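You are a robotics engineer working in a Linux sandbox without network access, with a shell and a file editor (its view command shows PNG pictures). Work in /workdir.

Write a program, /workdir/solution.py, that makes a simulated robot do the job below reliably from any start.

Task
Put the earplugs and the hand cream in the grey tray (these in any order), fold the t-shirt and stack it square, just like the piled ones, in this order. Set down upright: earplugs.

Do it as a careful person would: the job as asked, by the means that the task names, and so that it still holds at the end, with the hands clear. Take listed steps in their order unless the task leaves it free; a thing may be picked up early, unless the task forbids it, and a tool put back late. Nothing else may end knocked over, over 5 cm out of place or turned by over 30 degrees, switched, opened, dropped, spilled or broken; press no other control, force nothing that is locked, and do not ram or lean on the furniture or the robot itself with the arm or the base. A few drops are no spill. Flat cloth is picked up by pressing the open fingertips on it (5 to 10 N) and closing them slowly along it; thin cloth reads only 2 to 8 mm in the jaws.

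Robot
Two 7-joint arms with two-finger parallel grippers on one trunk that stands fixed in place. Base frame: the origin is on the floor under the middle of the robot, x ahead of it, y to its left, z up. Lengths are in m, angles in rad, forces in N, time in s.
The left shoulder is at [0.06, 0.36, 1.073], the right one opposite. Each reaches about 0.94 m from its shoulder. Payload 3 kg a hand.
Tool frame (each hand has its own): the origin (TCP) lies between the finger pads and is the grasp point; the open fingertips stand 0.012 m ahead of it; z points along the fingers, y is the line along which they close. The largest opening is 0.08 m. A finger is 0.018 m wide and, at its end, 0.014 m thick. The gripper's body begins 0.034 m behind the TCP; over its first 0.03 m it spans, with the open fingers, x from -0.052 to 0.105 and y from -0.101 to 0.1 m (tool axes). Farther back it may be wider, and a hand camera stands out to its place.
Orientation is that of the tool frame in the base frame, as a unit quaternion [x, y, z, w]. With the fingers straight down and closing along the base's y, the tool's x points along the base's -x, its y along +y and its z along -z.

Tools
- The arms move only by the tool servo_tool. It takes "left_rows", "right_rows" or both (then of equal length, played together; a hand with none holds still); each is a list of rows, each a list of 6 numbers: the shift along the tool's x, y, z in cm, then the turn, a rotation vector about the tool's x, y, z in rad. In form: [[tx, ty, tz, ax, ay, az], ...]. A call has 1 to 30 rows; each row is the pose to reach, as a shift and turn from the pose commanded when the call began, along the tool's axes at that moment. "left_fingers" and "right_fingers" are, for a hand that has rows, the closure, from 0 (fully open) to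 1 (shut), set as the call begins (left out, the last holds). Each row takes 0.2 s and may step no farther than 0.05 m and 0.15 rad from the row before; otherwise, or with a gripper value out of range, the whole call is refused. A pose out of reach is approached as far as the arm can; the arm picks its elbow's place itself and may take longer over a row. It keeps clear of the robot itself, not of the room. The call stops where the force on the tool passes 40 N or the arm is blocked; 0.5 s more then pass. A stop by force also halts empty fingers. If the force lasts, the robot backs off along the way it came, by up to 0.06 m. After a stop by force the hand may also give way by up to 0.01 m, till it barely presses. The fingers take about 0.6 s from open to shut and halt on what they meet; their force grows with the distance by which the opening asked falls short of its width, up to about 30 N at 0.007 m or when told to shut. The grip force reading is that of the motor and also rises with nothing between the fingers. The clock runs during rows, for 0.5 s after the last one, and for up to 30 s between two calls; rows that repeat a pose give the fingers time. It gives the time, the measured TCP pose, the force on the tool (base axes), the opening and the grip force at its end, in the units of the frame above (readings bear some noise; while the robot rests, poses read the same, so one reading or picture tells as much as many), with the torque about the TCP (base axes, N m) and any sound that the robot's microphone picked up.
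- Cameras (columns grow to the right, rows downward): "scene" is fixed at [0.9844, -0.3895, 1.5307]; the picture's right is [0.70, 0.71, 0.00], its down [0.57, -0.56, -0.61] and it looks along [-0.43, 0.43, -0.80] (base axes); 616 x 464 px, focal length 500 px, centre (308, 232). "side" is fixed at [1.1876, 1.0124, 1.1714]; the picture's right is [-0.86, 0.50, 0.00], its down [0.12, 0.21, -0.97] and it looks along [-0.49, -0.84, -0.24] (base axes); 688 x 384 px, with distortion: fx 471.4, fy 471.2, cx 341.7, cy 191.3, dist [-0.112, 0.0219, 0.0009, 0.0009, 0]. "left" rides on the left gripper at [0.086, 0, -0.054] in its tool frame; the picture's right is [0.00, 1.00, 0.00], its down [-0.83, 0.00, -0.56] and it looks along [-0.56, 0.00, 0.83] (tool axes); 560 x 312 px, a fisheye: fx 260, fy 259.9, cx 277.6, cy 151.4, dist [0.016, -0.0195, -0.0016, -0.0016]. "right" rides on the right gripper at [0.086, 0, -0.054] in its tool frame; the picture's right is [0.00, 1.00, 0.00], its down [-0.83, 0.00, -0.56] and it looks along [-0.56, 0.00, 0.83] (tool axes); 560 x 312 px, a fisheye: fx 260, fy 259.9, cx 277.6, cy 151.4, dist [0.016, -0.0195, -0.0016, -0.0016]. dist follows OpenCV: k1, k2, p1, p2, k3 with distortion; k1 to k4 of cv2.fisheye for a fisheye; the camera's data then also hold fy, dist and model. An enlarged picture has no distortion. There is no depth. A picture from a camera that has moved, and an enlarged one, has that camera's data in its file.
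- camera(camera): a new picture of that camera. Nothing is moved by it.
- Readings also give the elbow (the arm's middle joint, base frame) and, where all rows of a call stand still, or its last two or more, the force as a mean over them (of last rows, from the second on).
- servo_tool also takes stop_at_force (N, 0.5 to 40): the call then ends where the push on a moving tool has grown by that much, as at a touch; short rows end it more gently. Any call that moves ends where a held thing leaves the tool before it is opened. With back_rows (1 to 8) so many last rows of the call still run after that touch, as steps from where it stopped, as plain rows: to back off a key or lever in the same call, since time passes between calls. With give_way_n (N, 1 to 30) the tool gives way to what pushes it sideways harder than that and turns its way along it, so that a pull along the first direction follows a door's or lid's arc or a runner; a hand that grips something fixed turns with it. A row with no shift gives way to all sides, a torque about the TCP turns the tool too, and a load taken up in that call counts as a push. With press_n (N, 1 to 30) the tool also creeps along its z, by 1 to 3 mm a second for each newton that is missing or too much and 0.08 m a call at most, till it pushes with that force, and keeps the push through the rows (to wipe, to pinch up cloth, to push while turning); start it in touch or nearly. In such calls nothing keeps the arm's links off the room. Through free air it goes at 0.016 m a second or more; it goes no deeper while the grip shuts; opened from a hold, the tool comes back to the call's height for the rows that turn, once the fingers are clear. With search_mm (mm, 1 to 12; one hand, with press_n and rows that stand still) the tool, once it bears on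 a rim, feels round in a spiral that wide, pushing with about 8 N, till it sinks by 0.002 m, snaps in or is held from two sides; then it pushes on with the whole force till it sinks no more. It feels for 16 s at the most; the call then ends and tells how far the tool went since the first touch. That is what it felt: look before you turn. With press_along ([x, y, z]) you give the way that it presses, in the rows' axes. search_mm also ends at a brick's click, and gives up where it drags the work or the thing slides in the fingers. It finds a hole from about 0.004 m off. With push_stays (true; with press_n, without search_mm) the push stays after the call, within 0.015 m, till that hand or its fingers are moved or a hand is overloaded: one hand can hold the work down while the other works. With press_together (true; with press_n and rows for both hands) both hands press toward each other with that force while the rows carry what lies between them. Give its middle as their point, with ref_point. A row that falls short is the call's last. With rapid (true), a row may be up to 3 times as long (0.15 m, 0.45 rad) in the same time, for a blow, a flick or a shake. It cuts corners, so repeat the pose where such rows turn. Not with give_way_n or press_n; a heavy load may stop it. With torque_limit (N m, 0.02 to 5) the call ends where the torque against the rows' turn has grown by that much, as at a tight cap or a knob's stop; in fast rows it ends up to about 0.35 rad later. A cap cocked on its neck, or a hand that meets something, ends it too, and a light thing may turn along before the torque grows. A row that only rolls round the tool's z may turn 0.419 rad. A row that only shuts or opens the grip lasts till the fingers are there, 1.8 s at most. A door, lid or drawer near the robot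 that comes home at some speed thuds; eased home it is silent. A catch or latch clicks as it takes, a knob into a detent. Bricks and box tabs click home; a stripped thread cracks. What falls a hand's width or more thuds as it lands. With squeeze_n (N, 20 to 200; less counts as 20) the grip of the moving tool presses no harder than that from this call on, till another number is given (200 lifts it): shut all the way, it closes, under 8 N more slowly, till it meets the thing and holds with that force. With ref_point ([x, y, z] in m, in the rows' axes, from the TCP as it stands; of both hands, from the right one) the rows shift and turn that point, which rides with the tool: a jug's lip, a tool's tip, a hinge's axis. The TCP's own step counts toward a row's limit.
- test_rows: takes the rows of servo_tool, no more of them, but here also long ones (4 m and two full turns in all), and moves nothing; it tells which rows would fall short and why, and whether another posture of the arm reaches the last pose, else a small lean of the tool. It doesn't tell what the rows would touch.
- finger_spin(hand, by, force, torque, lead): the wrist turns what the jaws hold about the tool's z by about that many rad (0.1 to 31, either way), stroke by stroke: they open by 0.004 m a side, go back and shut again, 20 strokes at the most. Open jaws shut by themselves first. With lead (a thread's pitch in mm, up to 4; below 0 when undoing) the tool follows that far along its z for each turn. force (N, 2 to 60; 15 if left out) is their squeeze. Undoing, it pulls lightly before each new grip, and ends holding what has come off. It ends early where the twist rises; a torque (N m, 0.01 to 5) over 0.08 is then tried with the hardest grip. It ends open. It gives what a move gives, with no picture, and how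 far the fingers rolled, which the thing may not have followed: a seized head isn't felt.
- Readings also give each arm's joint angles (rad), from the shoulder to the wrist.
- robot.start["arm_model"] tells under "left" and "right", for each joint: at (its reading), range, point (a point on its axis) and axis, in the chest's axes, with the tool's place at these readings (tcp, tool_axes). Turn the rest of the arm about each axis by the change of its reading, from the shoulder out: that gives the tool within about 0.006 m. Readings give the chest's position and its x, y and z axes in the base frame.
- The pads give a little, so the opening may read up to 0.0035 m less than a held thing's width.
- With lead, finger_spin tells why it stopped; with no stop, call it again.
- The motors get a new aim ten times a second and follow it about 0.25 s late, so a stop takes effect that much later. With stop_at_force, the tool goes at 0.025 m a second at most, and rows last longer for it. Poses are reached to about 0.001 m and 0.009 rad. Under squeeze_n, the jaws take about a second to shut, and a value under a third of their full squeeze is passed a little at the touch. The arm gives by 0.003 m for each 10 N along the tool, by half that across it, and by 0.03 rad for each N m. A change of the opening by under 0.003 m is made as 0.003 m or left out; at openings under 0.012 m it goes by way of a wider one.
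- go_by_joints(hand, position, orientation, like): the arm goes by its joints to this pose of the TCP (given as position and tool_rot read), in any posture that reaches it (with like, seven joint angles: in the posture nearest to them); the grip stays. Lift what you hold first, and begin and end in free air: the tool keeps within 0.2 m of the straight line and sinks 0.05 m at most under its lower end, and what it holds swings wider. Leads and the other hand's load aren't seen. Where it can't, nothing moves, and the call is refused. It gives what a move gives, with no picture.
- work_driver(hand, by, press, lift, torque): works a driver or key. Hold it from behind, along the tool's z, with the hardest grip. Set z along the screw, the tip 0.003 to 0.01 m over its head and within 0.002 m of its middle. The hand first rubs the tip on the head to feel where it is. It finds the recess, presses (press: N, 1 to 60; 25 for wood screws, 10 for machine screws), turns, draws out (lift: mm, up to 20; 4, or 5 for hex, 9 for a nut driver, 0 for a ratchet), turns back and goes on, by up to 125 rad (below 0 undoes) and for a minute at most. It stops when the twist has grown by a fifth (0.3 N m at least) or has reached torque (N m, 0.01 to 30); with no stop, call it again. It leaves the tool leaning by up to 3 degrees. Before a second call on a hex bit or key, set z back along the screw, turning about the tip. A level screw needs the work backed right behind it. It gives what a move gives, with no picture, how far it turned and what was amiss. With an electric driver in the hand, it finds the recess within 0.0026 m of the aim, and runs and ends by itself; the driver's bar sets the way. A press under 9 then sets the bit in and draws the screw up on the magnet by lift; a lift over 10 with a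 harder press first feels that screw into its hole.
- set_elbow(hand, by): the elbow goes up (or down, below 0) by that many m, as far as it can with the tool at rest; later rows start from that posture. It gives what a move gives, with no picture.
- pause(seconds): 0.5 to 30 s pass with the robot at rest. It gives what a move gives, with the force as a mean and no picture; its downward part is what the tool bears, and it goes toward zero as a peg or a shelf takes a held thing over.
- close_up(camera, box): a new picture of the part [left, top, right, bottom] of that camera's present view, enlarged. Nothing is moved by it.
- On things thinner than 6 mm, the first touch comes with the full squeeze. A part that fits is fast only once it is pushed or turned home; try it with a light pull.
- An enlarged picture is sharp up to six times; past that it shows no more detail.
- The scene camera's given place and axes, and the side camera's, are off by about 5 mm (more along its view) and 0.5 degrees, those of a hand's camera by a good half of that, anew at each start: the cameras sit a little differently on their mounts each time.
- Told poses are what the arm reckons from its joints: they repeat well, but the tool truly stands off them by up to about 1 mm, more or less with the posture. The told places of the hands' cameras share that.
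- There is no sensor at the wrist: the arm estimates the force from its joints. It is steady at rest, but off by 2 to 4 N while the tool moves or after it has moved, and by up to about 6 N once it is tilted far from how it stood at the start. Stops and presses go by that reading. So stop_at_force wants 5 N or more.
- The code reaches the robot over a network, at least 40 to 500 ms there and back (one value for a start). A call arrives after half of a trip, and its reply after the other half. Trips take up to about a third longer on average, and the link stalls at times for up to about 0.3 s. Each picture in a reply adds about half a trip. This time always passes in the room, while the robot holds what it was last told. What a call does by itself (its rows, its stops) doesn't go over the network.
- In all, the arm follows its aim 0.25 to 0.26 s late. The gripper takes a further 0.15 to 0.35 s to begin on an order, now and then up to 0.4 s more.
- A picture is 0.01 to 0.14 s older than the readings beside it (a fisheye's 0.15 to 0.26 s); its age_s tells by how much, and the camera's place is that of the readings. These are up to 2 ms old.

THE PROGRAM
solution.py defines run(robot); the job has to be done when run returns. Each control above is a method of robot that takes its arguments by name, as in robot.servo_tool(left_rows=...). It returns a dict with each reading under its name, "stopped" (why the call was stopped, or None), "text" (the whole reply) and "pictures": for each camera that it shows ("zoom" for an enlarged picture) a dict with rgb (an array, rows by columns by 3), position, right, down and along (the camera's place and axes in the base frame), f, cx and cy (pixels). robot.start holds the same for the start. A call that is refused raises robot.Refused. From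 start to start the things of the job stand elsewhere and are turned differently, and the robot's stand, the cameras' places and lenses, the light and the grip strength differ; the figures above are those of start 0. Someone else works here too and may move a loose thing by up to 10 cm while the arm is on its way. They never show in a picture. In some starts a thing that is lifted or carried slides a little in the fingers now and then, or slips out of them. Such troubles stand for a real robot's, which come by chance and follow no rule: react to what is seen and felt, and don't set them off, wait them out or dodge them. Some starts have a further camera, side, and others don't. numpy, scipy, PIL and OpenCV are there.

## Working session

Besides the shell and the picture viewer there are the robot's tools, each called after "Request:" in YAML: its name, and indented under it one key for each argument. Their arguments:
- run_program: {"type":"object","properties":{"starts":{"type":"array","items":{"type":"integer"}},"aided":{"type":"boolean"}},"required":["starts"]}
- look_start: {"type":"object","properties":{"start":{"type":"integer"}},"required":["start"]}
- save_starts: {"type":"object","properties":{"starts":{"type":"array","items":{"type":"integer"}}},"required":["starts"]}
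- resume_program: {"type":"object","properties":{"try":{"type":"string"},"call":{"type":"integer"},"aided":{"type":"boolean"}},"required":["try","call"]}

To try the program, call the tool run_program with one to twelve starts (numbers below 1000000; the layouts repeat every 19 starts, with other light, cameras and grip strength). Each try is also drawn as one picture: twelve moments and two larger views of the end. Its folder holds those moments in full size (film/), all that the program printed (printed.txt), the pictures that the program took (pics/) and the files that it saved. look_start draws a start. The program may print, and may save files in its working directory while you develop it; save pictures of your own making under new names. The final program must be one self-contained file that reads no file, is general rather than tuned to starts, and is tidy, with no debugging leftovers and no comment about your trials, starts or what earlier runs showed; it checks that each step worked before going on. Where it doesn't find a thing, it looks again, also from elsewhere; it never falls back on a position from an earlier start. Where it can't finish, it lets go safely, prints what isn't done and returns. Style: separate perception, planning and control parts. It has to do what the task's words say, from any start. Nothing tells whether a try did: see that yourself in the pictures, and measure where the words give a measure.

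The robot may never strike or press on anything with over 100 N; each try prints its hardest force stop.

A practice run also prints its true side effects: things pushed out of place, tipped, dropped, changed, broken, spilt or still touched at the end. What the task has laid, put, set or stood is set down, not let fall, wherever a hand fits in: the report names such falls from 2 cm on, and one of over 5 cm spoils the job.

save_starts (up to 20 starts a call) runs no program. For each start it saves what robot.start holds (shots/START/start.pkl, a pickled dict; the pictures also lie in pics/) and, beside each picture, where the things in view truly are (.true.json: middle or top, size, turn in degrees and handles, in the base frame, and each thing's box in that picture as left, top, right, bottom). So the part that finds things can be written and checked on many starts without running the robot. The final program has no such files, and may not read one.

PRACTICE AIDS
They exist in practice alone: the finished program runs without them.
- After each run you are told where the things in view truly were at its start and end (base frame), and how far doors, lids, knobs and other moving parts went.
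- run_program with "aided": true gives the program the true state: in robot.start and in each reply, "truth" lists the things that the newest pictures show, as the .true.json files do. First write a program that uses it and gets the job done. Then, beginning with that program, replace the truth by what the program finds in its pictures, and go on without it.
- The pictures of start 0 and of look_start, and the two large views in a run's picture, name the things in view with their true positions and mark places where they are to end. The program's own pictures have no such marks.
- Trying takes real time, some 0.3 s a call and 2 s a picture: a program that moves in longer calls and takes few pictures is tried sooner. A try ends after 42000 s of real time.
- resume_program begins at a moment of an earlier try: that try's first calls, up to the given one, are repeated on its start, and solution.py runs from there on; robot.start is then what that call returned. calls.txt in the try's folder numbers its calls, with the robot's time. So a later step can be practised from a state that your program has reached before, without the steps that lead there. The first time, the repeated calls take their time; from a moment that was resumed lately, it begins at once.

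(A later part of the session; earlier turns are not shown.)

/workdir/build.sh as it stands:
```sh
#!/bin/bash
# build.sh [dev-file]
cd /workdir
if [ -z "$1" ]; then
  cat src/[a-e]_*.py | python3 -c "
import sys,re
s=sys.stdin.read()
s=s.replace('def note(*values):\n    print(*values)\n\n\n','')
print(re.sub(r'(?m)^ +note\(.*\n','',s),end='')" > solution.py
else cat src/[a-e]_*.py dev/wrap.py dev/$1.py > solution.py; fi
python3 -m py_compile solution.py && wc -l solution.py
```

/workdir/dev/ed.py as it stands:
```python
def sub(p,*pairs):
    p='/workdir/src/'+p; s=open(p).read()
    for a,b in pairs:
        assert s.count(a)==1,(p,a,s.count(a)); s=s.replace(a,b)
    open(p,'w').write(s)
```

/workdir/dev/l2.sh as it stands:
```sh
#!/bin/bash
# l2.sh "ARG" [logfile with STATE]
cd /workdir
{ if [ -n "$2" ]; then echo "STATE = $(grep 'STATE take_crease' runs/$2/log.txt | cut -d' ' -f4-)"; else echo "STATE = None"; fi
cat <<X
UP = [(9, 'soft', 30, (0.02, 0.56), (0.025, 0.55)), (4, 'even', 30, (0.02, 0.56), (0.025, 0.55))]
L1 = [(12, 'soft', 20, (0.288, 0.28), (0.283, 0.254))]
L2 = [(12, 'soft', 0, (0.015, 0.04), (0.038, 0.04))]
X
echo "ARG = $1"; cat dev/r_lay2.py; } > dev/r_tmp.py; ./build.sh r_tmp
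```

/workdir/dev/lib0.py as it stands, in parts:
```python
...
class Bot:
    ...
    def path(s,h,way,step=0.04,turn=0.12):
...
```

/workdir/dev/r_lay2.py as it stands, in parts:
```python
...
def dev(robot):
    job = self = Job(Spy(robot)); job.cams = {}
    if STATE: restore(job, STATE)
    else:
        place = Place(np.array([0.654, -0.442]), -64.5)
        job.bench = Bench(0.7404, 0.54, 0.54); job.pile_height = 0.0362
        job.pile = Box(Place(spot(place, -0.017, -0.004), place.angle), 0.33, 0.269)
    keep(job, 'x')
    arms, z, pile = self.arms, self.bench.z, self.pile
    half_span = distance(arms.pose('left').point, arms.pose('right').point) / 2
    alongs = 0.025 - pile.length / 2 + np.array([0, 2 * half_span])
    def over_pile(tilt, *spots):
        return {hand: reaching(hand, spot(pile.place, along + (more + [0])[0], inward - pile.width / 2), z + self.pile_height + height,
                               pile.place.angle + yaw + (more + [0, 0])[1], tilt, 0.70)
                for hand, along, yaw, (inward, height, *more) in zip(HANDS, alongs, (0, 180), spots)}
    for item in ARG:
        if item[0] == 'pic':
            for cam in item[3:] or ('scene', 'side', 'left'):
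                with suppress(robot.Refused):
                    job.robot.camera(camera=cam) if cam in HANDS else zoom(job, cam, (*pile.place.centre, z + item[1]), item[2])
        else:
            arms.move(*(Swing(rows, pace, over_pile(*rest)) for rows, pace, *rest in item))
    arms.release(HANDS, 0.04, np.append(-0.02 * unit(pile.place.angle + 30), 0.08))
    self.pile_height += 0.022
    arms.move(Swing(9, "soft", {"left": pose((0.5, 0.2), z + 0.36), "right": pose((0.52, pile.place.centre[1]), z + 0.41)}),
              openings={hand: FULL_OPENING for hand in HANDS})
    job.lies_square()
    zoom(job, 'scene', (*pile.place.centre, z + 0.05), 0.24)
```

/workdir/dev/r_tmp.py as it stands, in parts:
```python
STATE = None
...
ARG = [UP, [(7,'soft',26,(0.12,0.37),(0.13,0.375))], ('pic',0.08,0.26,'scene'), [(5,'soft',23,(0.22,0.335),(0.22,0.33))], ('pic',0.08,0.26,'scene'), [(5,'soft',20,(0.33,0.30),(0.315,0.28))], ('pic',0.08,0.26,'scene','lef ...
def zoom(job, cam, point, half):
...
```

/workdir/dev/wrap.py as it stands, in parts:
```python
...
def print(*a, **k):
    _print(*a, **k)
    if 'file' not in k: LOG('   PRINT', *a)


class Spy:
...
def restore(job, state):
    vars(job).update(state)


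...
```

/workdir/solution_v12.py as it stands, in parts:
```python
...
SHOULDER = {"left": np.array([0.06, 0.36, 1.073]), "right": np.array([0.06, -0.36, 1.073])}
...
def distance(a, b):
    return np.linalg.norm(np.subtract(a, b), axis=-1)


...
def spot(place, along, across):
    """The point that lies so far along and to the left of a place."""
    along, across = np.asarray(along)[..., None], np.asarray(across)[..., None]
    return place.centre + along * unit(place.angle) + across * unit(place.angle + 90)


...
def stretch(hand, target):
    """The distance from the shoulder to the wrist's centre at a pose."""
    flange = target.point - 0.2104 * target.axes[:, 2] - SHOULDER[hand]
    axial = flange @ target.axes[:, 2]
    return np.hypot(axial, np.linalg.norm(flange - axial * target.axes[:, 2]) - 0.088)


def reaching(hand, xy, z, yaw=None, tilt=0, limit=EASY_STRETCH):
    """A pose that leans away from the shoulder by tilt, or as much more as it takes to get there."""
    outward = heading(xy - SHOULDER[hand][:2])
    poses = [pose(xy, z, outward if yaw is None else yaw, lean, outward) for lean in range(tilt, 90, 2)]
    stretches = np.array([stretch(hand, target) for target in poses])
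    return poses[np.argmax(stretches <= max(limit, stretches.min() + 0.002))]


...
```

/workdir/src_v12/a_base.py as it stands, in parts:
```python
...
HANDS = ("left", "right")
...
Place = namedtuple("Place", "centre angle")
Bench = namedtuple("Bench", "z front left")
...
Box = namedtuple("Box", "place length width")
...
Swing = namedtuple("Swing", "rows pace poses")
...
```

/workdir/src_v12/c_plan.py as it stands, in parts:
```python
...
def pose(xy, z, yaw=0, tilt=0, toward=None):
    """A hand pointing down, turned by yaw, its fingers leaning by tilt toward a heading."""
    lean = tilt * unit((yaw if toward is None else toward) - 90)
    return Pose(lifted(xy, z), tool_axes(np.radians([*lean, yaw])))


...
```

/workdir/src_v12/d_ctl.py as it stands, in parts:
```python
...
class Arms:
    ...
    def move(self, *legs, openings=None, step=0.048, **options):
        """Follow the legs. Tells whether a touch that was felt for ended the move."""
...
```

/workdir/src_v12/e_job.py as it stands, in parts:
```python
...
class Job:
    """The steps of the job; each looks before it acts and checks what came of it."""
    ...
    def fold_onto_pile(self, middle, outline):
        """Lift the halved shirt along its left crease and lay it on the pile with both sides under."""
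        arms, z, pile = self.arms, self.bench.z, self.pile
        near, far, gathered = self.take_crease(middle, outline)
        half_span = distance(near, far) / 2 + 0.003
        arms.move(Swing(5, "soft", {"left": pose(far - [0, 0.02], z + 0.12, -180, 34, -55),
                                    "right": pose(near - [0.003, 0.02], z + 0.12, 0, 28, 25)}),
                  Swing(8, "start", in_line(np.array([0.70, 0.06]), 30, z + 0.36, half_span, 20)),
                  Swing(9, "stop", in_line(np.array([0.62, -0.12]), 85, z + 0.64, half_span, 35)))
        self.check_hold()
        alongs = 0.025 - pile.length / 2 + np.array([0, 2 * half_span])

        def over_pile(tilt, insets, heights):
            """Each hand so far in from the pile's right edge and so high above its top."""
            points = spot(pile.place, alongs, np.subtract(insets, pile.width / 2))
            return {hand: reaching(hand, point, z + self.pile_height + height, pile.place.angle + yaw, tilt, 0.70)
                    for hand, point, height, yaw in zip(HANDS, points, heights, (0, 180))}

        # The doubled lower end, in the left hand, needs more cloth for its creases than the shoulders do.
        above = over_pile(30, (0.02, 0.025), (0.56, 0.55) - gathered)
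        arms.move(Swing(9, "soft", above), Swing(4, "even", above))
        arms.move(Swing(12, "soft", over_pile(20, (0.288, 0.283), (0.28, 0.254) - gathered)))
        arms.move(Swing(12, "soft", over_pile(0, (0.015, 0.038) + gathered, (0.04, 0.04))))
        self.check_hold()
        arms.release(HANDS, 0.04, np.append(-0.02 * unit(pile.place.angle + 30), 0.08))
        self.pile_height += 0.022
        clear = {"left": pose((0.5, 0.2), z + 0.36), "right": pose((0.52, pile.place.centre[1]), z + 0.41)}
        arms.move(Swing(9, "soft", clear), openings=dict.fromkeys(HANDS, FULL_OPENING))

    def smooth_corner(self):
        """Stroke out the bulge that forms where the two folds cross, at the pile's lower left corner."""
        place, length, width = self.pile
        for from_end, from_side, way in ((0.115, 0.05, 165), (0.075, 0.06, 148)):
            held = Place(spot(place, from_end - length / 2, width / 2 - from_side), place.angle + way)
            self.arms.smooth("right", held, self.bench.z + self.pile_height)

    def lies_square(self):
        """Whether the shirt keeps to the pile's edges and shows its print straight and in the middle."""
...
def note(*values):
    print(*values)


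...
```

Request:
resume_program:
  try: "088_start258"
  call: 142
  aided: true

```text
start 258: the program ran to its end; ended at 327 s after 19 calls; force stops 0; side effects: tee pile was pushed out of place; picture: runs/093_start258/film.png
truly, at the start (base frame, m): earplugs middle [0.61, 0.093, 0.763], turned 175.0 degrees; grey tray top [0.767, 0.255, 0.744], turned -93.0 degrees; hand cream middle [0.782, 0.097, 0.755], turned -66.0 degrees; work t-shirt middle [0.79, -0.241, 0.757], its own corners (two of the hem, then the upper outer ends) [[0.758, -0.388, 0.742], [0.78, -0.382, 0.741], [0.596, -0.181, 0.741], [0.687, -0.274, 0.746]], the middle of its top edge [0.854, 0.012, 0.746], 32% lying open; grey tray middle [0.767, 0.255, 0.752], turned -93.0 degrees
truly, at the end (base frame, m): earplugs middle [0.803, 0.455, 0.767], turned 173.0 degrees; grey tray top [0.76, 0.467, 0.744], turned -90.0 degrees; hand cream middle [0.741, 0.465, 0.759], turned -66.0 degrees; work t-shirt middle [0.649, -0.431, 0.792], its own corners (two of the hem, then the upper outer ends) [[0.731, -0.568, 0.781], [0.696, -0.568, 0.781], [0.711, -0.435, 0.788], [0.619, -0.514, 0.783]], the middle of its top edge [0.731, -0.584, 0.781], 26% lying open; folded work t-shirt middle [0.654, -0.442, 0.769], turned -153.0 degrees; folded work t-shirt middle [0.641, -0.447, 0.749], turned -155.0 degrees
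```

```bash
cd /workdir; cat > dev/lz.py <<'E'
import sys,glob,cv2,numpy as np,os
# lz.py RUN start : zooms, left pictures and final top view in one sheet
r,s=sys.argv[1:3]
os.system(f'R=0.0012 C=1 G=0.8 python3 /workdir/dev/pv.py {r} {s} lies_square,0.80 0')
top=cv2.imread('/workdir/v/o.png')
W=int(os.environ.get('W',400)); h=W*3//4; C=int(os.environ.get('C',3))
ims=[cv2.imread(f) for f in sorted(glob.glob(f'/workdir/runs/{r}_start{s}/pics/*zoom.png'))]
if s=='258': ims=[i[130:,:445] for i in ims]
ims+=[cv2.imread(f)[:240,120:440] for f in sorted(glob.glob(f'/workdir/runs/{r}_start{s}/pics/*left.png'))][-1:]
ims=[(255*(cv2.resize(i,(W,h),interpolation=cv2.INTER_AREA)/255)**0.65).astype(np.uint8) for i in ims]
ims+=[0*ims[0]]*(-len(ims)%C)
a=np.vstack([np.hstack(ims[k:k+C]) for k in range(0,len(ims),C)])
H=max(len(a),len(top)); pad=lambda i:np.pad(i,((0,H-len(i)),(0,0),(0,0)))
cv2.imwrite('/workdir/v/o.png',np.hstack([pad(a),pad(top)]))
E
python3 dev/lz.py 093 258;  cut -c1-200 runs/093_start258/log.txt | grep -v ' T ' | grep -v 't=None' | head -7 | tail -6
```

```text
[1] dev<<module><_run_code 13 t=304.2 w=1177 | l 0.481,-0.352,1.336 F0,-1,-2 o3.7 g22 q0.8,0.6,0.5,0.9,-0.4,0.8,0.1 | r 0.592,-0.574,1.327 F1,1,1 o6.5 g9 q-0.2,-0.2,-0.2,1.9,-0.1,1.0,-2.4
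[2] dev<<module><_run_code 7 t=306.4 w=1203 | l 0.569,-0.309,1.146 F0,-0,-0 o3.7 g22 q0.7,0.8,0.4,0.9,-0.4,1.0,-0.1 | r 0.685,-0.527,1.151 F-1,-0,2 o6.5 g9 q-0.1,0.0,-0.1,2.0,0.0,0.7,-2.3
[5] dev<<module><_run_code 5 t=309.8 w=1250 | l 0.659,-0.266,1.111 F0,-1,-1 o3.7 g22 q0.6,0.9,0.4,0.9,-0.4,0.8,-0.2 | r 0.767,-0.490,1.107 F-0,1,0 o6.5 g9 q-0.1,0.3,-0.1,1.7,0.0,0.7,-2.2
[7] dev<<module><_run_code 5 t=312.7 w=1292 | l 0.759,-0.218,1.077 F-1,-1,-1 o3.7 g22 q0.5,1.0,0.3,0.9,-0.4,0.4,-0.2 | r 0.852,-0.450,1.058 F-1,1,0 o6.5 g9 q-0.1,0.6,-0.1,1.3,0.0,0.9,-2.1
[10] dev<<module><_run_code 7 t=316.4 w=1346 | l 0.616,-0.286,0.947 F-0,-0,-1 o3.7 g22 q0.7,1.0,0.3,0.9,-0.4,0.9,-0.1 | r 0.727,-0.508,0.935 F0,1,1 o6.3 g8 q-0.2,0.5,-0.1,1.8,0.0,0.7,-2.3
[13] dev<<module><_run_code 7 t=319.4 w=1391 | l 0.476,-0.353,0.817 F2,-2,-0 o3.7 g22 q0.9,1.2,0.3,0.9,-0.4,0.9,0.1 | r 0.602,-0.567,0.817 F-0,1,2 o6.1 g8 q-0.3,0.5,-0.1,2.1,0.1,0.5,-2.4
```

View /workdir/v/o.png

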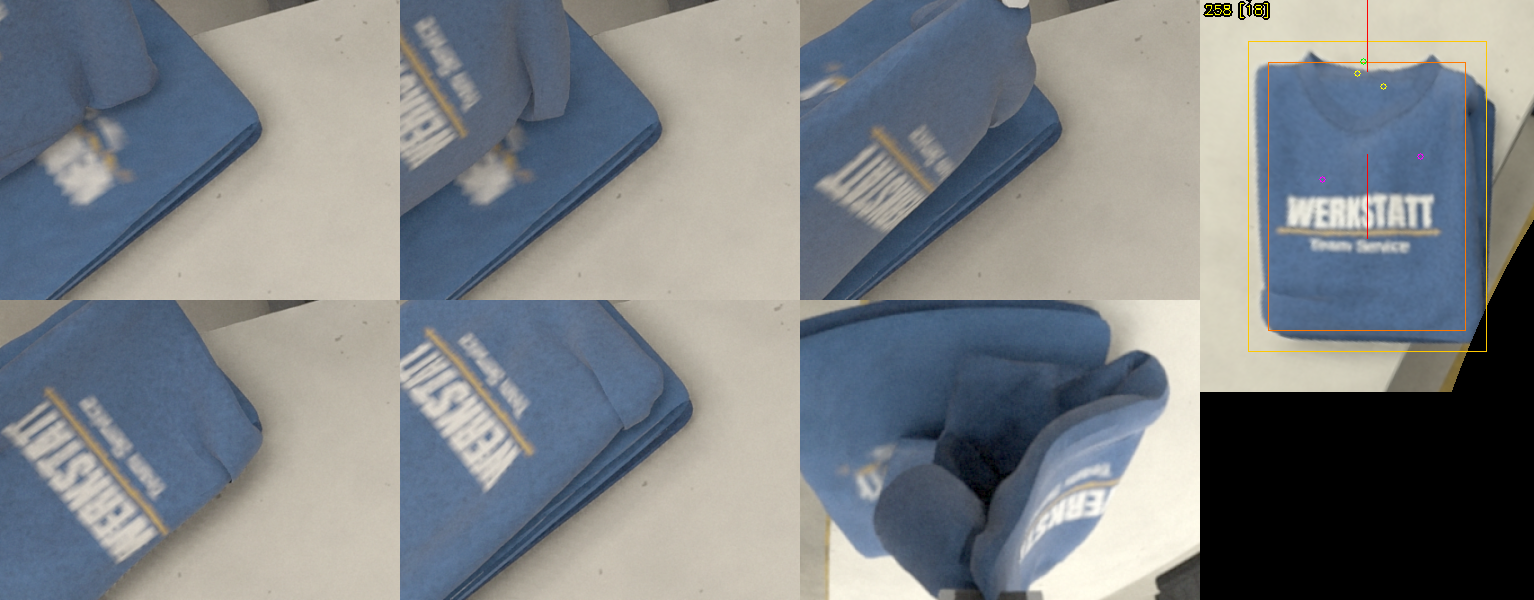

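```bash
cd /workdir; python3 - <<'E'
s=open('dev/r_lay2.py').read()
s=s.replace("        if item[0] == 'pic':","        if item == 'smooth': continue\n        if item[0] == 'pic':")
s+="""    if 'smooth' in ARG:
        job.smooth_corner(); job.lies_square()
        zoom(job, 'scene', (*pile.place.centre, z + 0.05), 0.24)
"""
open('dev/r_lay2.py','w').write(s)
s=open('dev/lz.py').read()
s=s.replace("lies_square,0.80 0')","lies_square,0.80 0,1')")
open('dev/lz.py','w').write(s)
E
dev/l2.sh "[UP, [(7,'start',26,(0.11,0.38),(0.12,0.385)), (9,'stop',20,(0.33,0.30),(0.315,0.28))], L2, 'smooth']"
```

```text
1545 solution.py
```

Request:
resume_program:
  try: "088_start258"
  call: 142
  aided: true

```text
start 258: the program ran to its end; ended at 360 s after 37 calls; force stops 0; side effects: tee pile was pushed out of place; picture: runs/094_start258/film.png
truly, at the start (base frame, m): earplugs middle [0.61, 0.093, 0.763], turned 175.0 degrees; grey tray top [0.767, 0.255, 0.744], turned -93.0 degrees; hand cream middle [0.782, 0.097, 0.755], turned -66.0 degrees; work t-shirt middle [0.79, -0.241, 0.757], its own corners (two of the hem, then the upper outer ends) [[0.758, -0.388, 0.742], [0.78, -0.382, 0.741], [0.596, -0.181, 0.741], [0.687, -0.274, 0.746]], the middle of its top edge [0.854, 0.012, 0.746], 32% lying open; grey tray middle [0.767, 0.255, 0.752], turned -93.0 degrees
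truly, at the end (base frame, m): earplugs middle [0.803, 0.455, 0.767], turned 173.0 degrees; grey tray top [0.76, 0.467, 0.744], turned -90.0 degrees; hand cream middle [0.741, 0.465, 0.759], turned -66.0 degrees; work t-shirt middle [0.649, -0.43, 0.793], its own corners (two of the hem, then the upper outer ends) [[0.73, -0.568, 0.781], [0.699, -0.565, 0.781], [0.683, -0.437, 0.803], [0.619, -0.513, 0.788]], the middle of its top edge [0.734, -0.578, 0.782], 26% lying open; folded work t-shirt middle [0.654, -0.441, 0.769], turned -152.0 degrees; folded work t-shirt middle [0.641, -0.445, 0.749], turned -155.0 degrees
```

```bash
cd /workdir; C=1 W=520 python3 dev/lz.py 094 258; cp v/o.png v/p.png; dev/l2.sh "[[(9, 'soft', 30, (0.02, 0.56,0.05), (0.025, 0.55,0.05)), (4, 'even', 30, (0.02, 0.56,0.05), (0.025, 0.55,0.05))], [(4,'start',28,(0.04,0.45,0.05),(0.06,0.45,0.05)), (4,'even',26,(0.11,0.385,-0.015),(0.13,0.39,-0.015)), (9,'stop',20,(0.33,0.30),(0.315,0.28))], L2]"
```

```text
1545 solution.py
```

Request:
resume_program:
  try: "088_start258"
  call: 142
  aided: true

```text
start 258: the program ran to its end; ended at 320 s after 10 calls; force stops 0; side effects: tee pile was pushed out of place; picture: runs/095_start258/film.png
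truly, at the start (base frame, m): earplugs middle [0.61, 0.093, 0.763], turned 175.0 degrees; grey tray top [0.767, 0.255, 0.744], turned -93.0 degrees; hand cream middle [0.782, 0.097, 0.755], turned -66.0 degrees; work t-shirt middle [0.79, -0.241, 0.757], its own corners (two of the hem, then the upper outer ends) [[0.758, -0.388, 0.742], [0.78, -0.382, 0.741], [0.596, -0.181, 0.741], [0.687, -0.274, 0.746]], the middle of its top edge [0.854, 0.012, 0.746], 32% lying open; grey tray middle [0.767, 0.255, 0.752], turned -93.0 degrees
truly, at the end (base frame, m): earplugs middle [0.803, 0.455, 0.767], turned 173.0 degrees; grey tray top [0.76, 0.467, 0.744], turned -90.0 degrees; hand cream middle [0.741, 0.465, 0.759], turned -66.0 degrees; work t-shirt middle [0.648, -0.433, 0.792], its own corners (two of the hem, then the upper outer ends) [[0.716, -0.574, 0.781], [0.695, -0.571, 0.781], [0.713, -0.437, 0.788], [0.628, -0.519, 0.788]], the middle of its top edge [0.728, -0.581, 0.781], 27% lying open; folded work t-shirt middle [0.654, -0.442, 0.769], turned -153.0 degrees; folded work t-shirt middle [0.641, -0.447, 0.749], turned -155.0 degrees
```

```bash
cd /workdir; C=1 W=520 python3 dev/lz.py 095 258; python3 -c "
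import cv2,numpy as np
a,b=cv2.imread('v/p.png'),cv2.imread('v/o.png'); cv2.imwrite('v/o.png',np.vstack([a,b[:392]]))"
```

```text
(no output)
```

View /workdir/v/o.png

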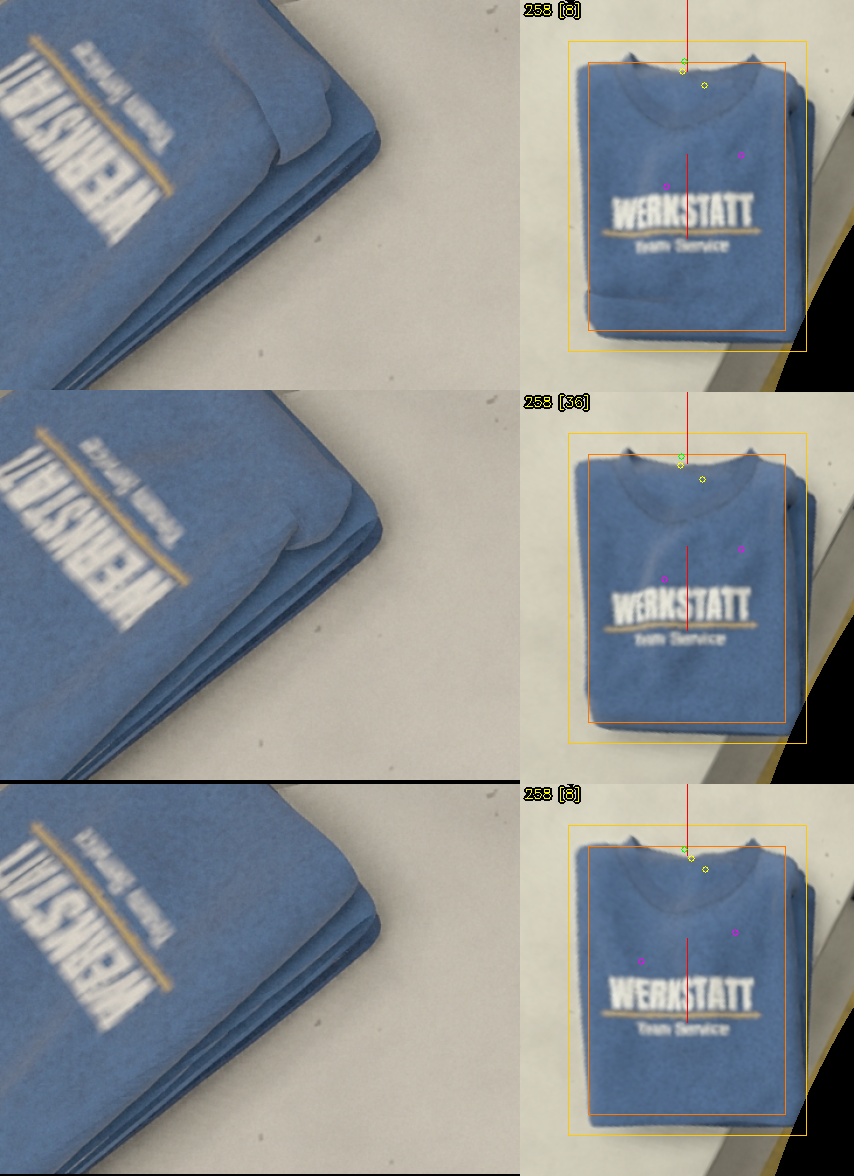

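```bash
cd /workdir; cat > /tmp/reach.py <<'E'
import glob,sys
sys.path.insert(0,'/workdir')
exec(open('/workdir/solution_v12.py').read())
out=[]
for f in sorted(glob.glob('/workdir/runs/0[78][0-2]_start*/log.txt')):
    for l in open(f):
        if l.startswith('STATE take_crease'):
            p=eval(l.split(' ',3)[3])['pile']
            r=[]
            for ins,h in ((0.288,.28),(0.315,.32),(0.33,.30)):
                q=spot(p.place,0.025-p.length/2,ins-p.width/2); P=reaching('left',q,0.776+h,p.place.angle,20,0.70)
                r+= [distance(q,SHOULDER['left'][:2]), np.degrees(np.arccos(-P.axes[2,2]))]
            q=spot(p.place,0.075-p.length/2,0.02-p.width/2); P=reaching('left',q,0.776+.56,p.place.angle,30,0.70)
            out.append([*p.place.centre,p.place.angle,*r,stretch('left',P),np.degrees(np.arccos(-P.axes[2,2]))])
np.set_printoptions(precision=3,suppress=True,linewidth=200)
print(len(out)); print(np.percentile(out,[0,5,50,95,100],axis=0))
E
python3 /tmp/reach.py; dev/l2.sh "[[(9, 'soft', 30, (0.02, 0.55,0.05), (0.025, 0.55,0.05)), (4, 'even', 30, (0.02, 0.55,0.05), (0.025, 0.55,0.05))], [(4,'start',28,(0.04,0.45,0.05),(0.06,0.45,0.05)), (4,'even',26,(0.115,0.385,-0.02),(0.13,0.385,-0.02)), (9,'stop',20,(0.32,0.32),(0.295,0.285))], L2]"; grep -v ' T ' runs/095_start258/log.txt | head -4 | cut -c1-220
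```

```text
36
[[  0.627  -0.44  -66.142   0.874  32.      0.884  38.      0.889  38.      0.697  62.   ]
 [  0.627  -0.437 -65.737   0.875  32.      0.885  38.      0.891  40.      0.697  64.   ]
 [  0.636  -0.432 -63.987   0.885  36.      0.896  44.      0.902  44.      0.698  68.   ]
 [  0.642  -0.429 -62.553   0.893  38.5     0.904  46.      0.91   48.      0.7    74.   ]
 [  0.643  -0.428 -62.358   0.894  40.      0.904  46.      0.91   48.      0.7    76.   ]]
1545 solution.py
STATE x 0 {'bench': Bench(z=0.7404, front=0.54, left=0.54), 'mount_shift': {'left': np.array([0., 0., 0.]), 'right': np.array([0., 0., 0.])}, 'pile': Box(place=Place(centre=np.array([ 0.64307097, -0.42837809]), angle=-64
[1] dev<<module><_run_code 13 t=304.2 w=2380 | l 0.503,-0.397,1.337 F1,-1,-2 o3.7 g22 q0.8,0.7,0.4,0.9,-0.4,0.4,0.1 | r 0.614,-0.619,1.327 F1,1,0 o6.5 g9 q-0.2,-0.1,-0.2,1.7,-0.0,1.0,-2.4
[2] dev<<module><_run_code 17 t=308.5 w=2439 | l 0.759,-0.218,1.076 F-0,0,-2 o3.7 g22 q0.5,1.0,0.3,0.9,-0.4,0.4,-0.3 | r 0.853,-0.449,1.057 F-1,0,1 o6.5 g9 q-0.1,0.6,-0.0,1.3,0.0,0.9,-2.1
[3] dev<<module><_run_code 12 t=311.7 w=2487 | l 0.476,-0.355,0.816 F0,1,1 o3.7 g22 q0.9,1.2,0.3,0.9,-0.3,0.9,0.0 | r 0.602,-0.569,0.818 F0,1,1 o6.1 g8 q-0.3,0.5,-0.0,2.1,0.0,0.6,-2.4
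```

Request:
resume_program:
  try: "088_start258"
  call: 142
  aided: true

```text
start 258: the program ran to its end; ended at 320 s after 10 calls; force stops 0; side effects: tee pile was pushed out of place; picture: runs/096_start258/film.png
truly, at the start (base frame, m): earplugs middle [0.61, 0.093, 0.763], turned 175.0 degrees; grey tray top [0.767, 0.255, 0.744], turned -93.0 degrees; hand cream middle [0.782, 0.097, 0.755], turned -66.0 degrees; work t-shirt middle [0.79, -0.241, 0.757], its own corners (two of the hem, then the upper outer ends) [[0.758, -0.388, 0.742], [0.78, -0.382, 0.741], [0.596, -0.181, 0.741], [0.687, -0.274, 0.746]], the middle of its top edge [0.854, 0.012, 0.746], 32% lying open; grey tray middle [0.767, 0.255, 0.752], turned -93.0 degrees
truly, at the end (base frame, m): earplugs middle [0.803, 0.455, 0.767], turned 173.0 degrees; grey tray top [0.76, 0.467, 0.744], turned -90.0 degrees; hand cream middle [0.741, 0.465, 0.759], turned -66.0 degrees; work t-shirt middle [0.646, -0.427, 0.793], its own corners (two of the hem, then the upper outer ends) [[0.705, -0.559, 0.781], [0.697, -0.569, 0.781], [0.689, -0.432, 0.798], [0.619, -0.504, 0.786]], the middle of its top edge [0.735, -0.579, 0.781], 27% lying open; folded work t-shirt middle [0.654, -0.442, 0.769], turned -153.0 degrees; folded work t-shirt middle [0.641, -0.447, 0.749], turned -155.0 degrees
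```

```bash
cd /workdir; C=1 W=520 python3 dev/lz.py 096 258; python3 -c "
import cv2,numpy as np
b=cv2.imread('v/o.png'); cv2.imwrite('v/o.png',b[:392])"
```

```text
(no output)
```

View /workdir/v/o.png

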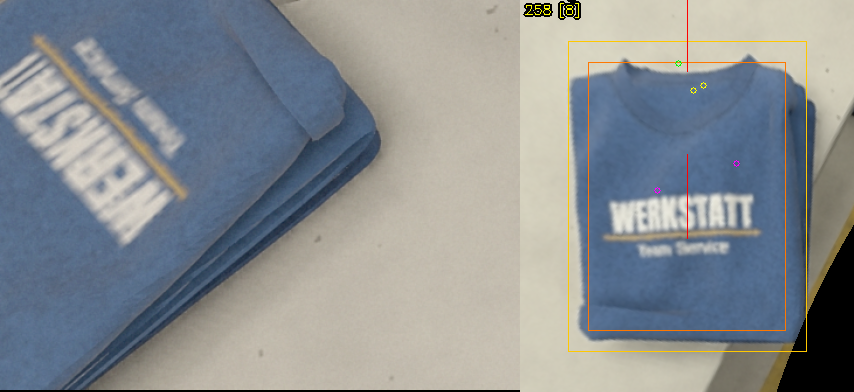

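```bash
cd /workdir; cat > dev/paths.py <<'E'
def UPa(a, hl=0.56): return [(9, 'soft', 30, (0.02, hl, a), (0.025, 0.55, a)), (4, 'even', 30, (0.02, hl, a), (0.025, 0.55, a))]
L2 = [(12, 'soft', 0, (0.015, 0.04), (0.038, 0.04))]
LIFT = [(5, 'start', 15, (0.17, 0.3), (0.17, 0.3)), (5, 'stop', 30, (0.2, 0.6, -0.1), (0.2, 0.6, -0.1))]
def path(a0, mid, a1, left, right, a2=0, lead=0.02):
    return [UPa(a0), [(4, 'start', 28, (0.04, 0.45, a0), (0.06, 0.45, a0)), (4, 'even', 26, (*mid, a1), (mid[0] + lead, mid[1] + 0.005, a1)),
                      (9, 'stop', 20, (*left, a2), (*right, a2))], L2]
PATHS = {
 'old': [UPa(0), [(12, 'soft', 20, (0.288, 0.28), (0.283, 0.254))], L2],
 'B': path(0.05, (0.11, 0.385), -0.015, (0.33, 0.30), (0.315, 0.28)),
 'low': path(0.05, (0.11, 0.385), -0.015, (0.32, 0.26), (0.315, 0.26)),
 'deep': path(0.05, (0.10, 0.34), -0.015, (0.34, 0.29), (0.33, 0.28)),
 'late': path(0.05, (0.11, 0.385), 0.02, (0.335, 0.295), (0.32, 0.28), -0.04),
 'fwd': path(0.04, (0.11, 0.385), -0.04, (0.325, 0.295), (0.315, 0.28), 0.015),
}
E
cat > dev/r_multi.py <<'E'
def trials(job, names):
    arms, z, pile = job.arms, job.bench.z, job.pile
    half_span = distance(arms.pose('left').point, arms.pose('right').point) / 2
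    alongs = 0.025 - pile.length / 2 + np.array([0, 2 * half_span])
    def over_pile(tilt, *spots):
        return {hand: reaching(hand, spot(pile.place, along + (more + [0])[0], inward - pile.width / 2), z + job.pile_height + height,
                               pile.place.angle + yaw + (more + [0, 0])[1], tilt, 0.70)
                for hand, along, yaw, (inward, height, *more) in zip(HANDS, alongs, (0, 180), spots)}
    for k, name in enumerate(names):
        note('TRIAL', name)
        for i, item in enumerate(PATHS[name]):
            if k and not i: item = LIFT + item
            arms.move(*(Swing(rows, pace, over_pile(*rest)) for rows, pace, *rest in item))
        zoom(job, 'scene', (*spot(pile.place, -0.06, 0.06), z + 0.05), 0.19)


def dev(robot):
    job = Job(Spy(robot)); job.cams = {}
    if STATE: restore(job, STATE)
    else:
        place = Place(np.array([0.654, -0.442]), -64.5)
        job.bench = Bench(0.7404, 0.54, 0.54); job.pile_height = 0.0362
        job.pile = Box(Place(spot(place, -0.017, -0.004), place.angle), 0.33, 0.269)
    trials(job, ARG.split())
E
sed -n 1,10p dev/r_lay2.py > dev/zoom.py
cat > dev/l3.sh <<'E'
#!/bin/bash
cd /workdir
{ if [ -n "$2" ]; then echo "STATE = $(grep 'STATE take_crease' runs/$2/log.txt | cut -d' ' -f4-)"; else echo "STATE = None"; fi
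echo "ARG = '$1'"; cat dev/paths.py dev/zoom.py dev/r_multi.py; } > dev/r_tmp.py; ./build.sh r_tmp
E
cat > dev/mt.py <<'E'
import sys,glob,cv2,numpy as np,os,re
# mt.py run:start,... : one zoom per trial
C=int(os.environ.get('C',4)); W=int(os.environ.get('W',380)); h=W*3//4; ims=[]
for rs in sys.argv[1].split(','):
    r,s=rs.split(':'); d=f'/workdir/runs/{r}_start{s}'
    names=re.findall(r'TRIAL (\S+)',open(d+'/log.txt').read())
    for n,f in zip(names+['end']*9,sorted(glob.glob(d+'/pics/*zoom.png'))):
        i=cv2.resize(cv2.imread(f),(W,h),interpolation=cv2.INTER_AREA).astype(float)
        m=(i[...,0]>1.25*i[...,2]); g=i.mean(-1); ref=np.median(g[m]) if m.any() else 80
        i=np.repeat((140+260*(g/ref-1)).clip(0,255)[...,None],3,-1); i[~m]*=(0.7,0.9,1); i=np.ascontiguousarray(i.astype(np.uint8))
        for col,t in(((0,0,0),3),((0,255,255),1)): cv2.putText(i,s+' '+n,(4,14),0,0.45,col,t)
        ims.append(i)
    ims+=[0*ims[0]]*(-len(ims)%C)
cv2.imwrite('/workdir/v/'+os.environ.get('O','o')+'.png',np.vstack([np.hstack(ims[k:k+C]) for k in range(0,len(ims),C)]))
E
chmod +x dev/l3.sh; dev/l3.sh "low old B deep late fwd low B"
```

```text
1547 solution.py
```

Request:
resume_program:
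  try: "088_start258"
  call: 142
  aided: true

```text
start 258: the program ran to its end; ended at 404 s after 33 calls; force stops 0; side effects: tee pile was pushed out of place; work tee is still touched; picture: runs/097_start258/film.png
truly, at the start (base frame, m): earplugs middle [0.61, 0.093, 0.763], turned 175.0 degrees; grey tray top [0.767, 0.255, 0.744], turned -93.0 degrees; hand cream middle [0.782, 0.097, 0.755], turned -66.0 degrees; work t-shirt middle [0.79, -0.241, 0.757], its own corners (two of the hem, then the upper outer ends) [[0.758, -0.388, 0.742], [0.78, -0.382, 0.741], [0.596, -0.181, 0.741], [0.687, -0.274, 0.746]], the middle of its top edge [0.854, 0.012, 0.746], 32% lying open; grey tray middle [0.767, 0.255, 0.752], turned -93.0 degrees
truly, at the end (base frame, m): earplugs middle [0.803, 0.455, 0.767], turned 173.0 degrees; grey tray top [0.76, 0.467, 0.744], turned -90.0 degrees; hand cream middle [0.741, 0.465, 0.759], turned -66.0 degrees; work t-shirt middle [0.649, -0.434, 0.791], its own corners (two of the hem, then the upper outer ends) [[0.714, -0.567, 0.781], [0.703, -0.572, 0.783], [0.724, -0.431, 0.789], [0.626, -0.535, 0.78]], the middle of its top edge [0.731, -0.589, 0.781], 26% lying open; folded work t-shirt middle [0.654, -0.442, 0.769], turned -153.0 degrees; folded work t-shirt middle [0.641, -0.447, 0.749], turned -155.0 degrees
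```

```bash
cd /workdir; python3 dev/mt.py 097:258; tail -5 runs/097_start258/log.txt | cut -c1-200
```

```text
[32] trials<dev<<module> 12 t=403.4 w=4326 | l 0.476,-0.355,0.817 F1,0,-0 o3.6 g22 q0.9,1.2,0.2,0.9,-0.2,0.8,0.0 | r 0.602,-0.569,0.818 F-0,1,1 o3.6 g22 q-0.4,0.5,0.0,2.1,-0.0,0.6,-2.4
[33] zoom<trials<dev scene t=None w=4331
      T hem 0.714,-0.567,0.781 0.703,-0.572,0.783 cuff 0.724,-0.431,0.789 0.626,-0.535,0.780 neck 0.731,-0.589,0.781 top 0.826 C 0.847,-0.523 0.681,-0.239 0.466,-0.350 0.616,-0.627
      T folded work t-shirt 0.654,-0.442,0.769 -153.0
      T folded work t-shirt 0.641,-0.447,0.749 -155.0
```

View /workdir/v/o.png

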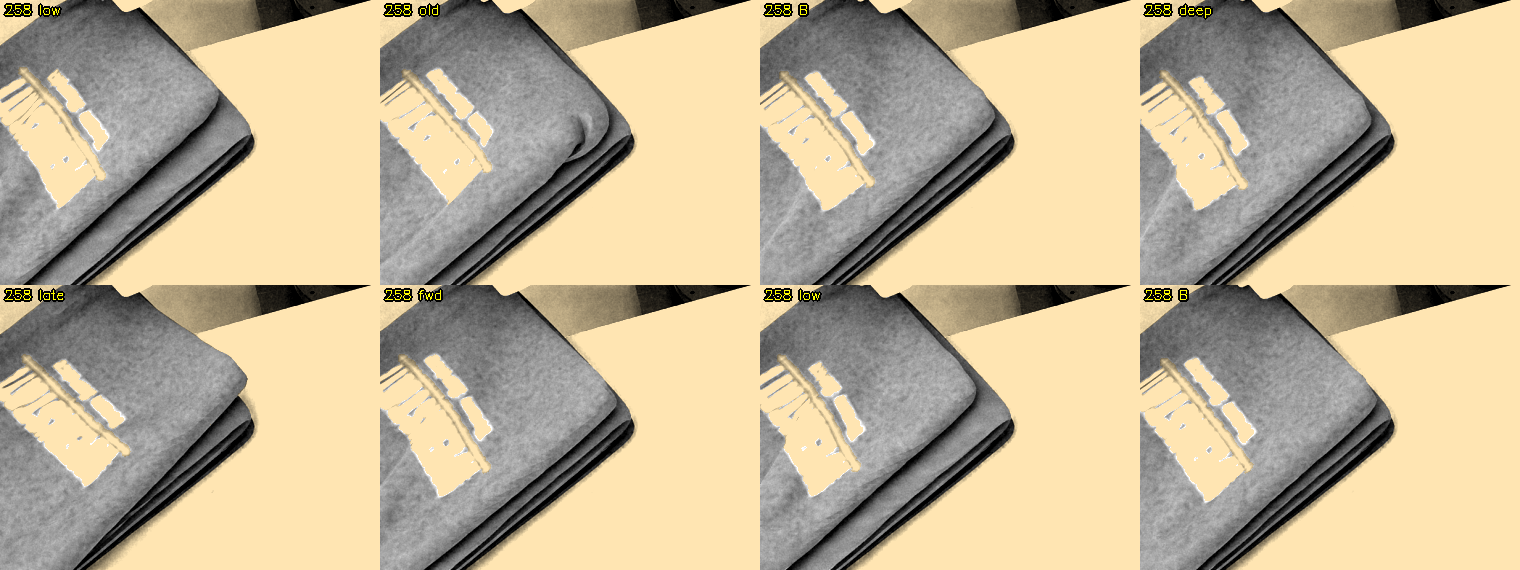

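```bash
cd /workdir; grep -E 'TRIAL|T hem| 12 t=' runs/097_start258/log.txt | sed -E 's/ q[-0-9.,]+//g' | cut -c1-190
```

```text
   # TRIAL low
[3] trials<dev<<module> 12 t=311.7 w=3191 | l 0.474,-0.354,0.818 F1,0,0 o3.7 g22 | r 0.603,-0.568,0.817 F0,1,1 o6.1 g8
      T hem 0.697,-0.591,0.781 0.700,-0.568,0.785 cuff 0.705,-0.437,0.796 0.608,-0.532,0.780 neck 0.729,-0.584,0.781 top 0.825 C 0.828,-0.535 0.649,-0.251 0.465,-0.348 0.621,-0.628
      T hem 0.697,-0.591,0.781 0.700,-0.568,0.785 cuff 0.705,-0.437,0.796 0.608,-0.532,0.780 neck 0.729,-0.584,0.781 top 0.826 C 0.828,-0.535 0.649,-0.251 0.465,-0.347 0.621,-0.628
   # TRIAL old
[7] trials<dev<<module> 12 t=321.1 w=3295 | l 0.721,-0.237,1.056 F-1,-2,-2 o3.7 g22 | r 0.825,-0.463,1.031 F-1,-0,2 o4.9 g22
[8] trials<dev<<module> 12 t=324.2 w=3333 | l 0.475,-0.352,0.815 F1,-0,0 o3.7 g22 | r 0.603,-0.567,0.816 F0,2,2 o4.8 g22
      T hem 0.717,-0.568,0.781 0.697,-0.568,0.781 cuff 0.723,-0.429,0.789 0.602,-0.502,0.780 neck 0.730,-0.586,0.781 top 0.827 C 0.834,-0.520 0.681,-0.247 0.465,-0.347 0.618,-0.628
   # TRIAL B
[12] trials<dev<<module> 12 t=337.4 w=3495 | l 0.475,-0.356,0.818 F1,-0,-0 o3.7 g22 | r 0.602,-0.569,0.817 F2,2,2 o4.4 g23
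      T hem 0.724,-0.571,0.781 0.698,-0.574,0.781 cuff 0.725,-0.429,0.789 0.615,-0.527,0.780 neck 0.732,-0.587,0.781 top 0.826 C 0.836,-0.530 0.676,-0.240 0.466,-0.350 0.607,-0.626
   # TRIAL deep
[16] trials<dev<<module> 12 t=350.6 w=3659 | l 0.474,-0.353,0.817 F-1,0,1 o3.6 g22 | r 0.601,-0.568,0.818 F1,1,1 o4.3 g22
      T hem 0.725,-0.575,0.781 0.698,-0.571,0.781 cuff 0.724,-0.429,0.791 0.624,-0.535,0.780 neck 0.727,-0.589,0.781 top 0.827 C 0.840,-0.529 0.683,-0.245 0.465,-0.348 0.606,-0.625
   # TRIAL late
[20] trials<dev<<module> 12 t=363.8 w=3850 | l 0.475,-0.353,0.819 F1,0,-0 o3.6 g22 | r 0.601,-0.568,0.818 F-0,2,2 o4.1 g22
      T hem 0.748,-0.544,0.781 0.697,-0.565,0.781 cuff 0.723,-0.424,0.790 0.637,-0.517,0.780 neck 0.732,-0.571,0.781 top 0.826 C 0.851,-0.487 0.662,-0.223 0.465,-0.348 0.610,-0.623
   # TRIAL fwd
[24] trials<dev<<module> 12 t=376.9 w=4023 | l 0.473,-0.353,0.819 F1,-2,-3 o3.6 g22 | r 0.602,-0.569,0.817 F2,2,2 o3.7 g22
      T hem 0.703,-0.570,0.781 0.701,-0.571,0.784 cuff 0.721,-0.433,0.789 0.605,-0.515,0.780 neck 0.732,-0.585,0.781 top 0.826 C 0.832,-0.532 0.681,-0.239 0.464,-0.348 0.618,-0.626
   # TRIAL low
[28] trials<dev<<module> 12 t=390.1 w=4182 | l 0.475,-0.354,0.818 F1,-1,-1 o3.6 g22 | r 0.602,-0.568,0.818 F0,1,0 o3.7 g21
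      T hem 0.693,-0.597,0.781 0.702,-0.569,0.786 cuff 0.721,-0.433,0.809 0.620,-0.561,0.780 neck 0.730,-0.585,0.781 top 0.826 C 0.840,-0.523 0.663,-0.256 0.465,-0.349 0.617,-0.626
   # TRIAL B
[32] trials<dev<<module> 12 t=403.4 w=4326 | l 0.476,-0.355,0.817 F1,0,-0 o3.6 g22 | r 0.602,-0.569,0.818 F-0,1,1 o3.6 g22
      T hem 0.714,-0.567,0.781 0.703,-0.572,0.783 cuff 0.724,-0.431,0.789 0.626,-0.535,0.780 neck 0.731,-0.589,0.781 top 0.826 C 0.847,-0.523 0.681,-0.239 0.466,-0.350 0.616,-0.627
```

```bash
cd /workdir; python3 - <<'E'
exec(open('/workdir/dev/ed.py').read())
sub('e_job.py',
('''        def over_pile(tilt, insets, heights):
            """Each hand so far in from the pile's right edge and so high above its top."""
            points = spot(pile.place, alongs, np.subtract(insets, pile.width / 2))
''','''        def over_pile(tilt, insets, heights, ahead=0):
            """Each hand so far in from the pile's right edge and so high above it; both ahead toward its collar."""
            points = spot(pile.place, alongs + ahead, np.subtract(insets, pile.width / 2))
'''),
('''        # The doubled lower end, in the left hand, needs more cloth for its creases than the shoulders do.
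        above = over_pile(30, (0.02, 0.025), (0.56, 0.55) - gathered)
        arms.move(Swing(9, "soft", above), Swing(4, "even", above))
        arms.move(Swing(12, "soft", over_pile(20, (0.288, 0.283), (0.28, 0.254) - gathered)))
''','''        # The sleeve lands first, nearer the collar, and keeps the hanging side stretched while that is
        # drawn onto the pile; a slack side would roll up at its doubled lower end.
        above = over_pile(30, (0.02, 0.025), (0.56, 0.55) - gathered, 0.045)
        arms.move(Swing(9, "soft", above), Swing(4, "even", above))
        arms.move(Swing(4, "start", over_pile(28, (0.04, 0.06), 0.45 - gathered, 0.045)),
                  Swing(4, "even", over_pile(26, (0.105, 0.125), (0.365, 0.37) - gathered, -0.025)),
                  Swing(9, "stop", over_pile(20, (0.333, 0.32), (0.294, 0.277) - gathered, 0.005)))
'''))
E
./build.sh r_var
```

```text
1508 solution.py
```

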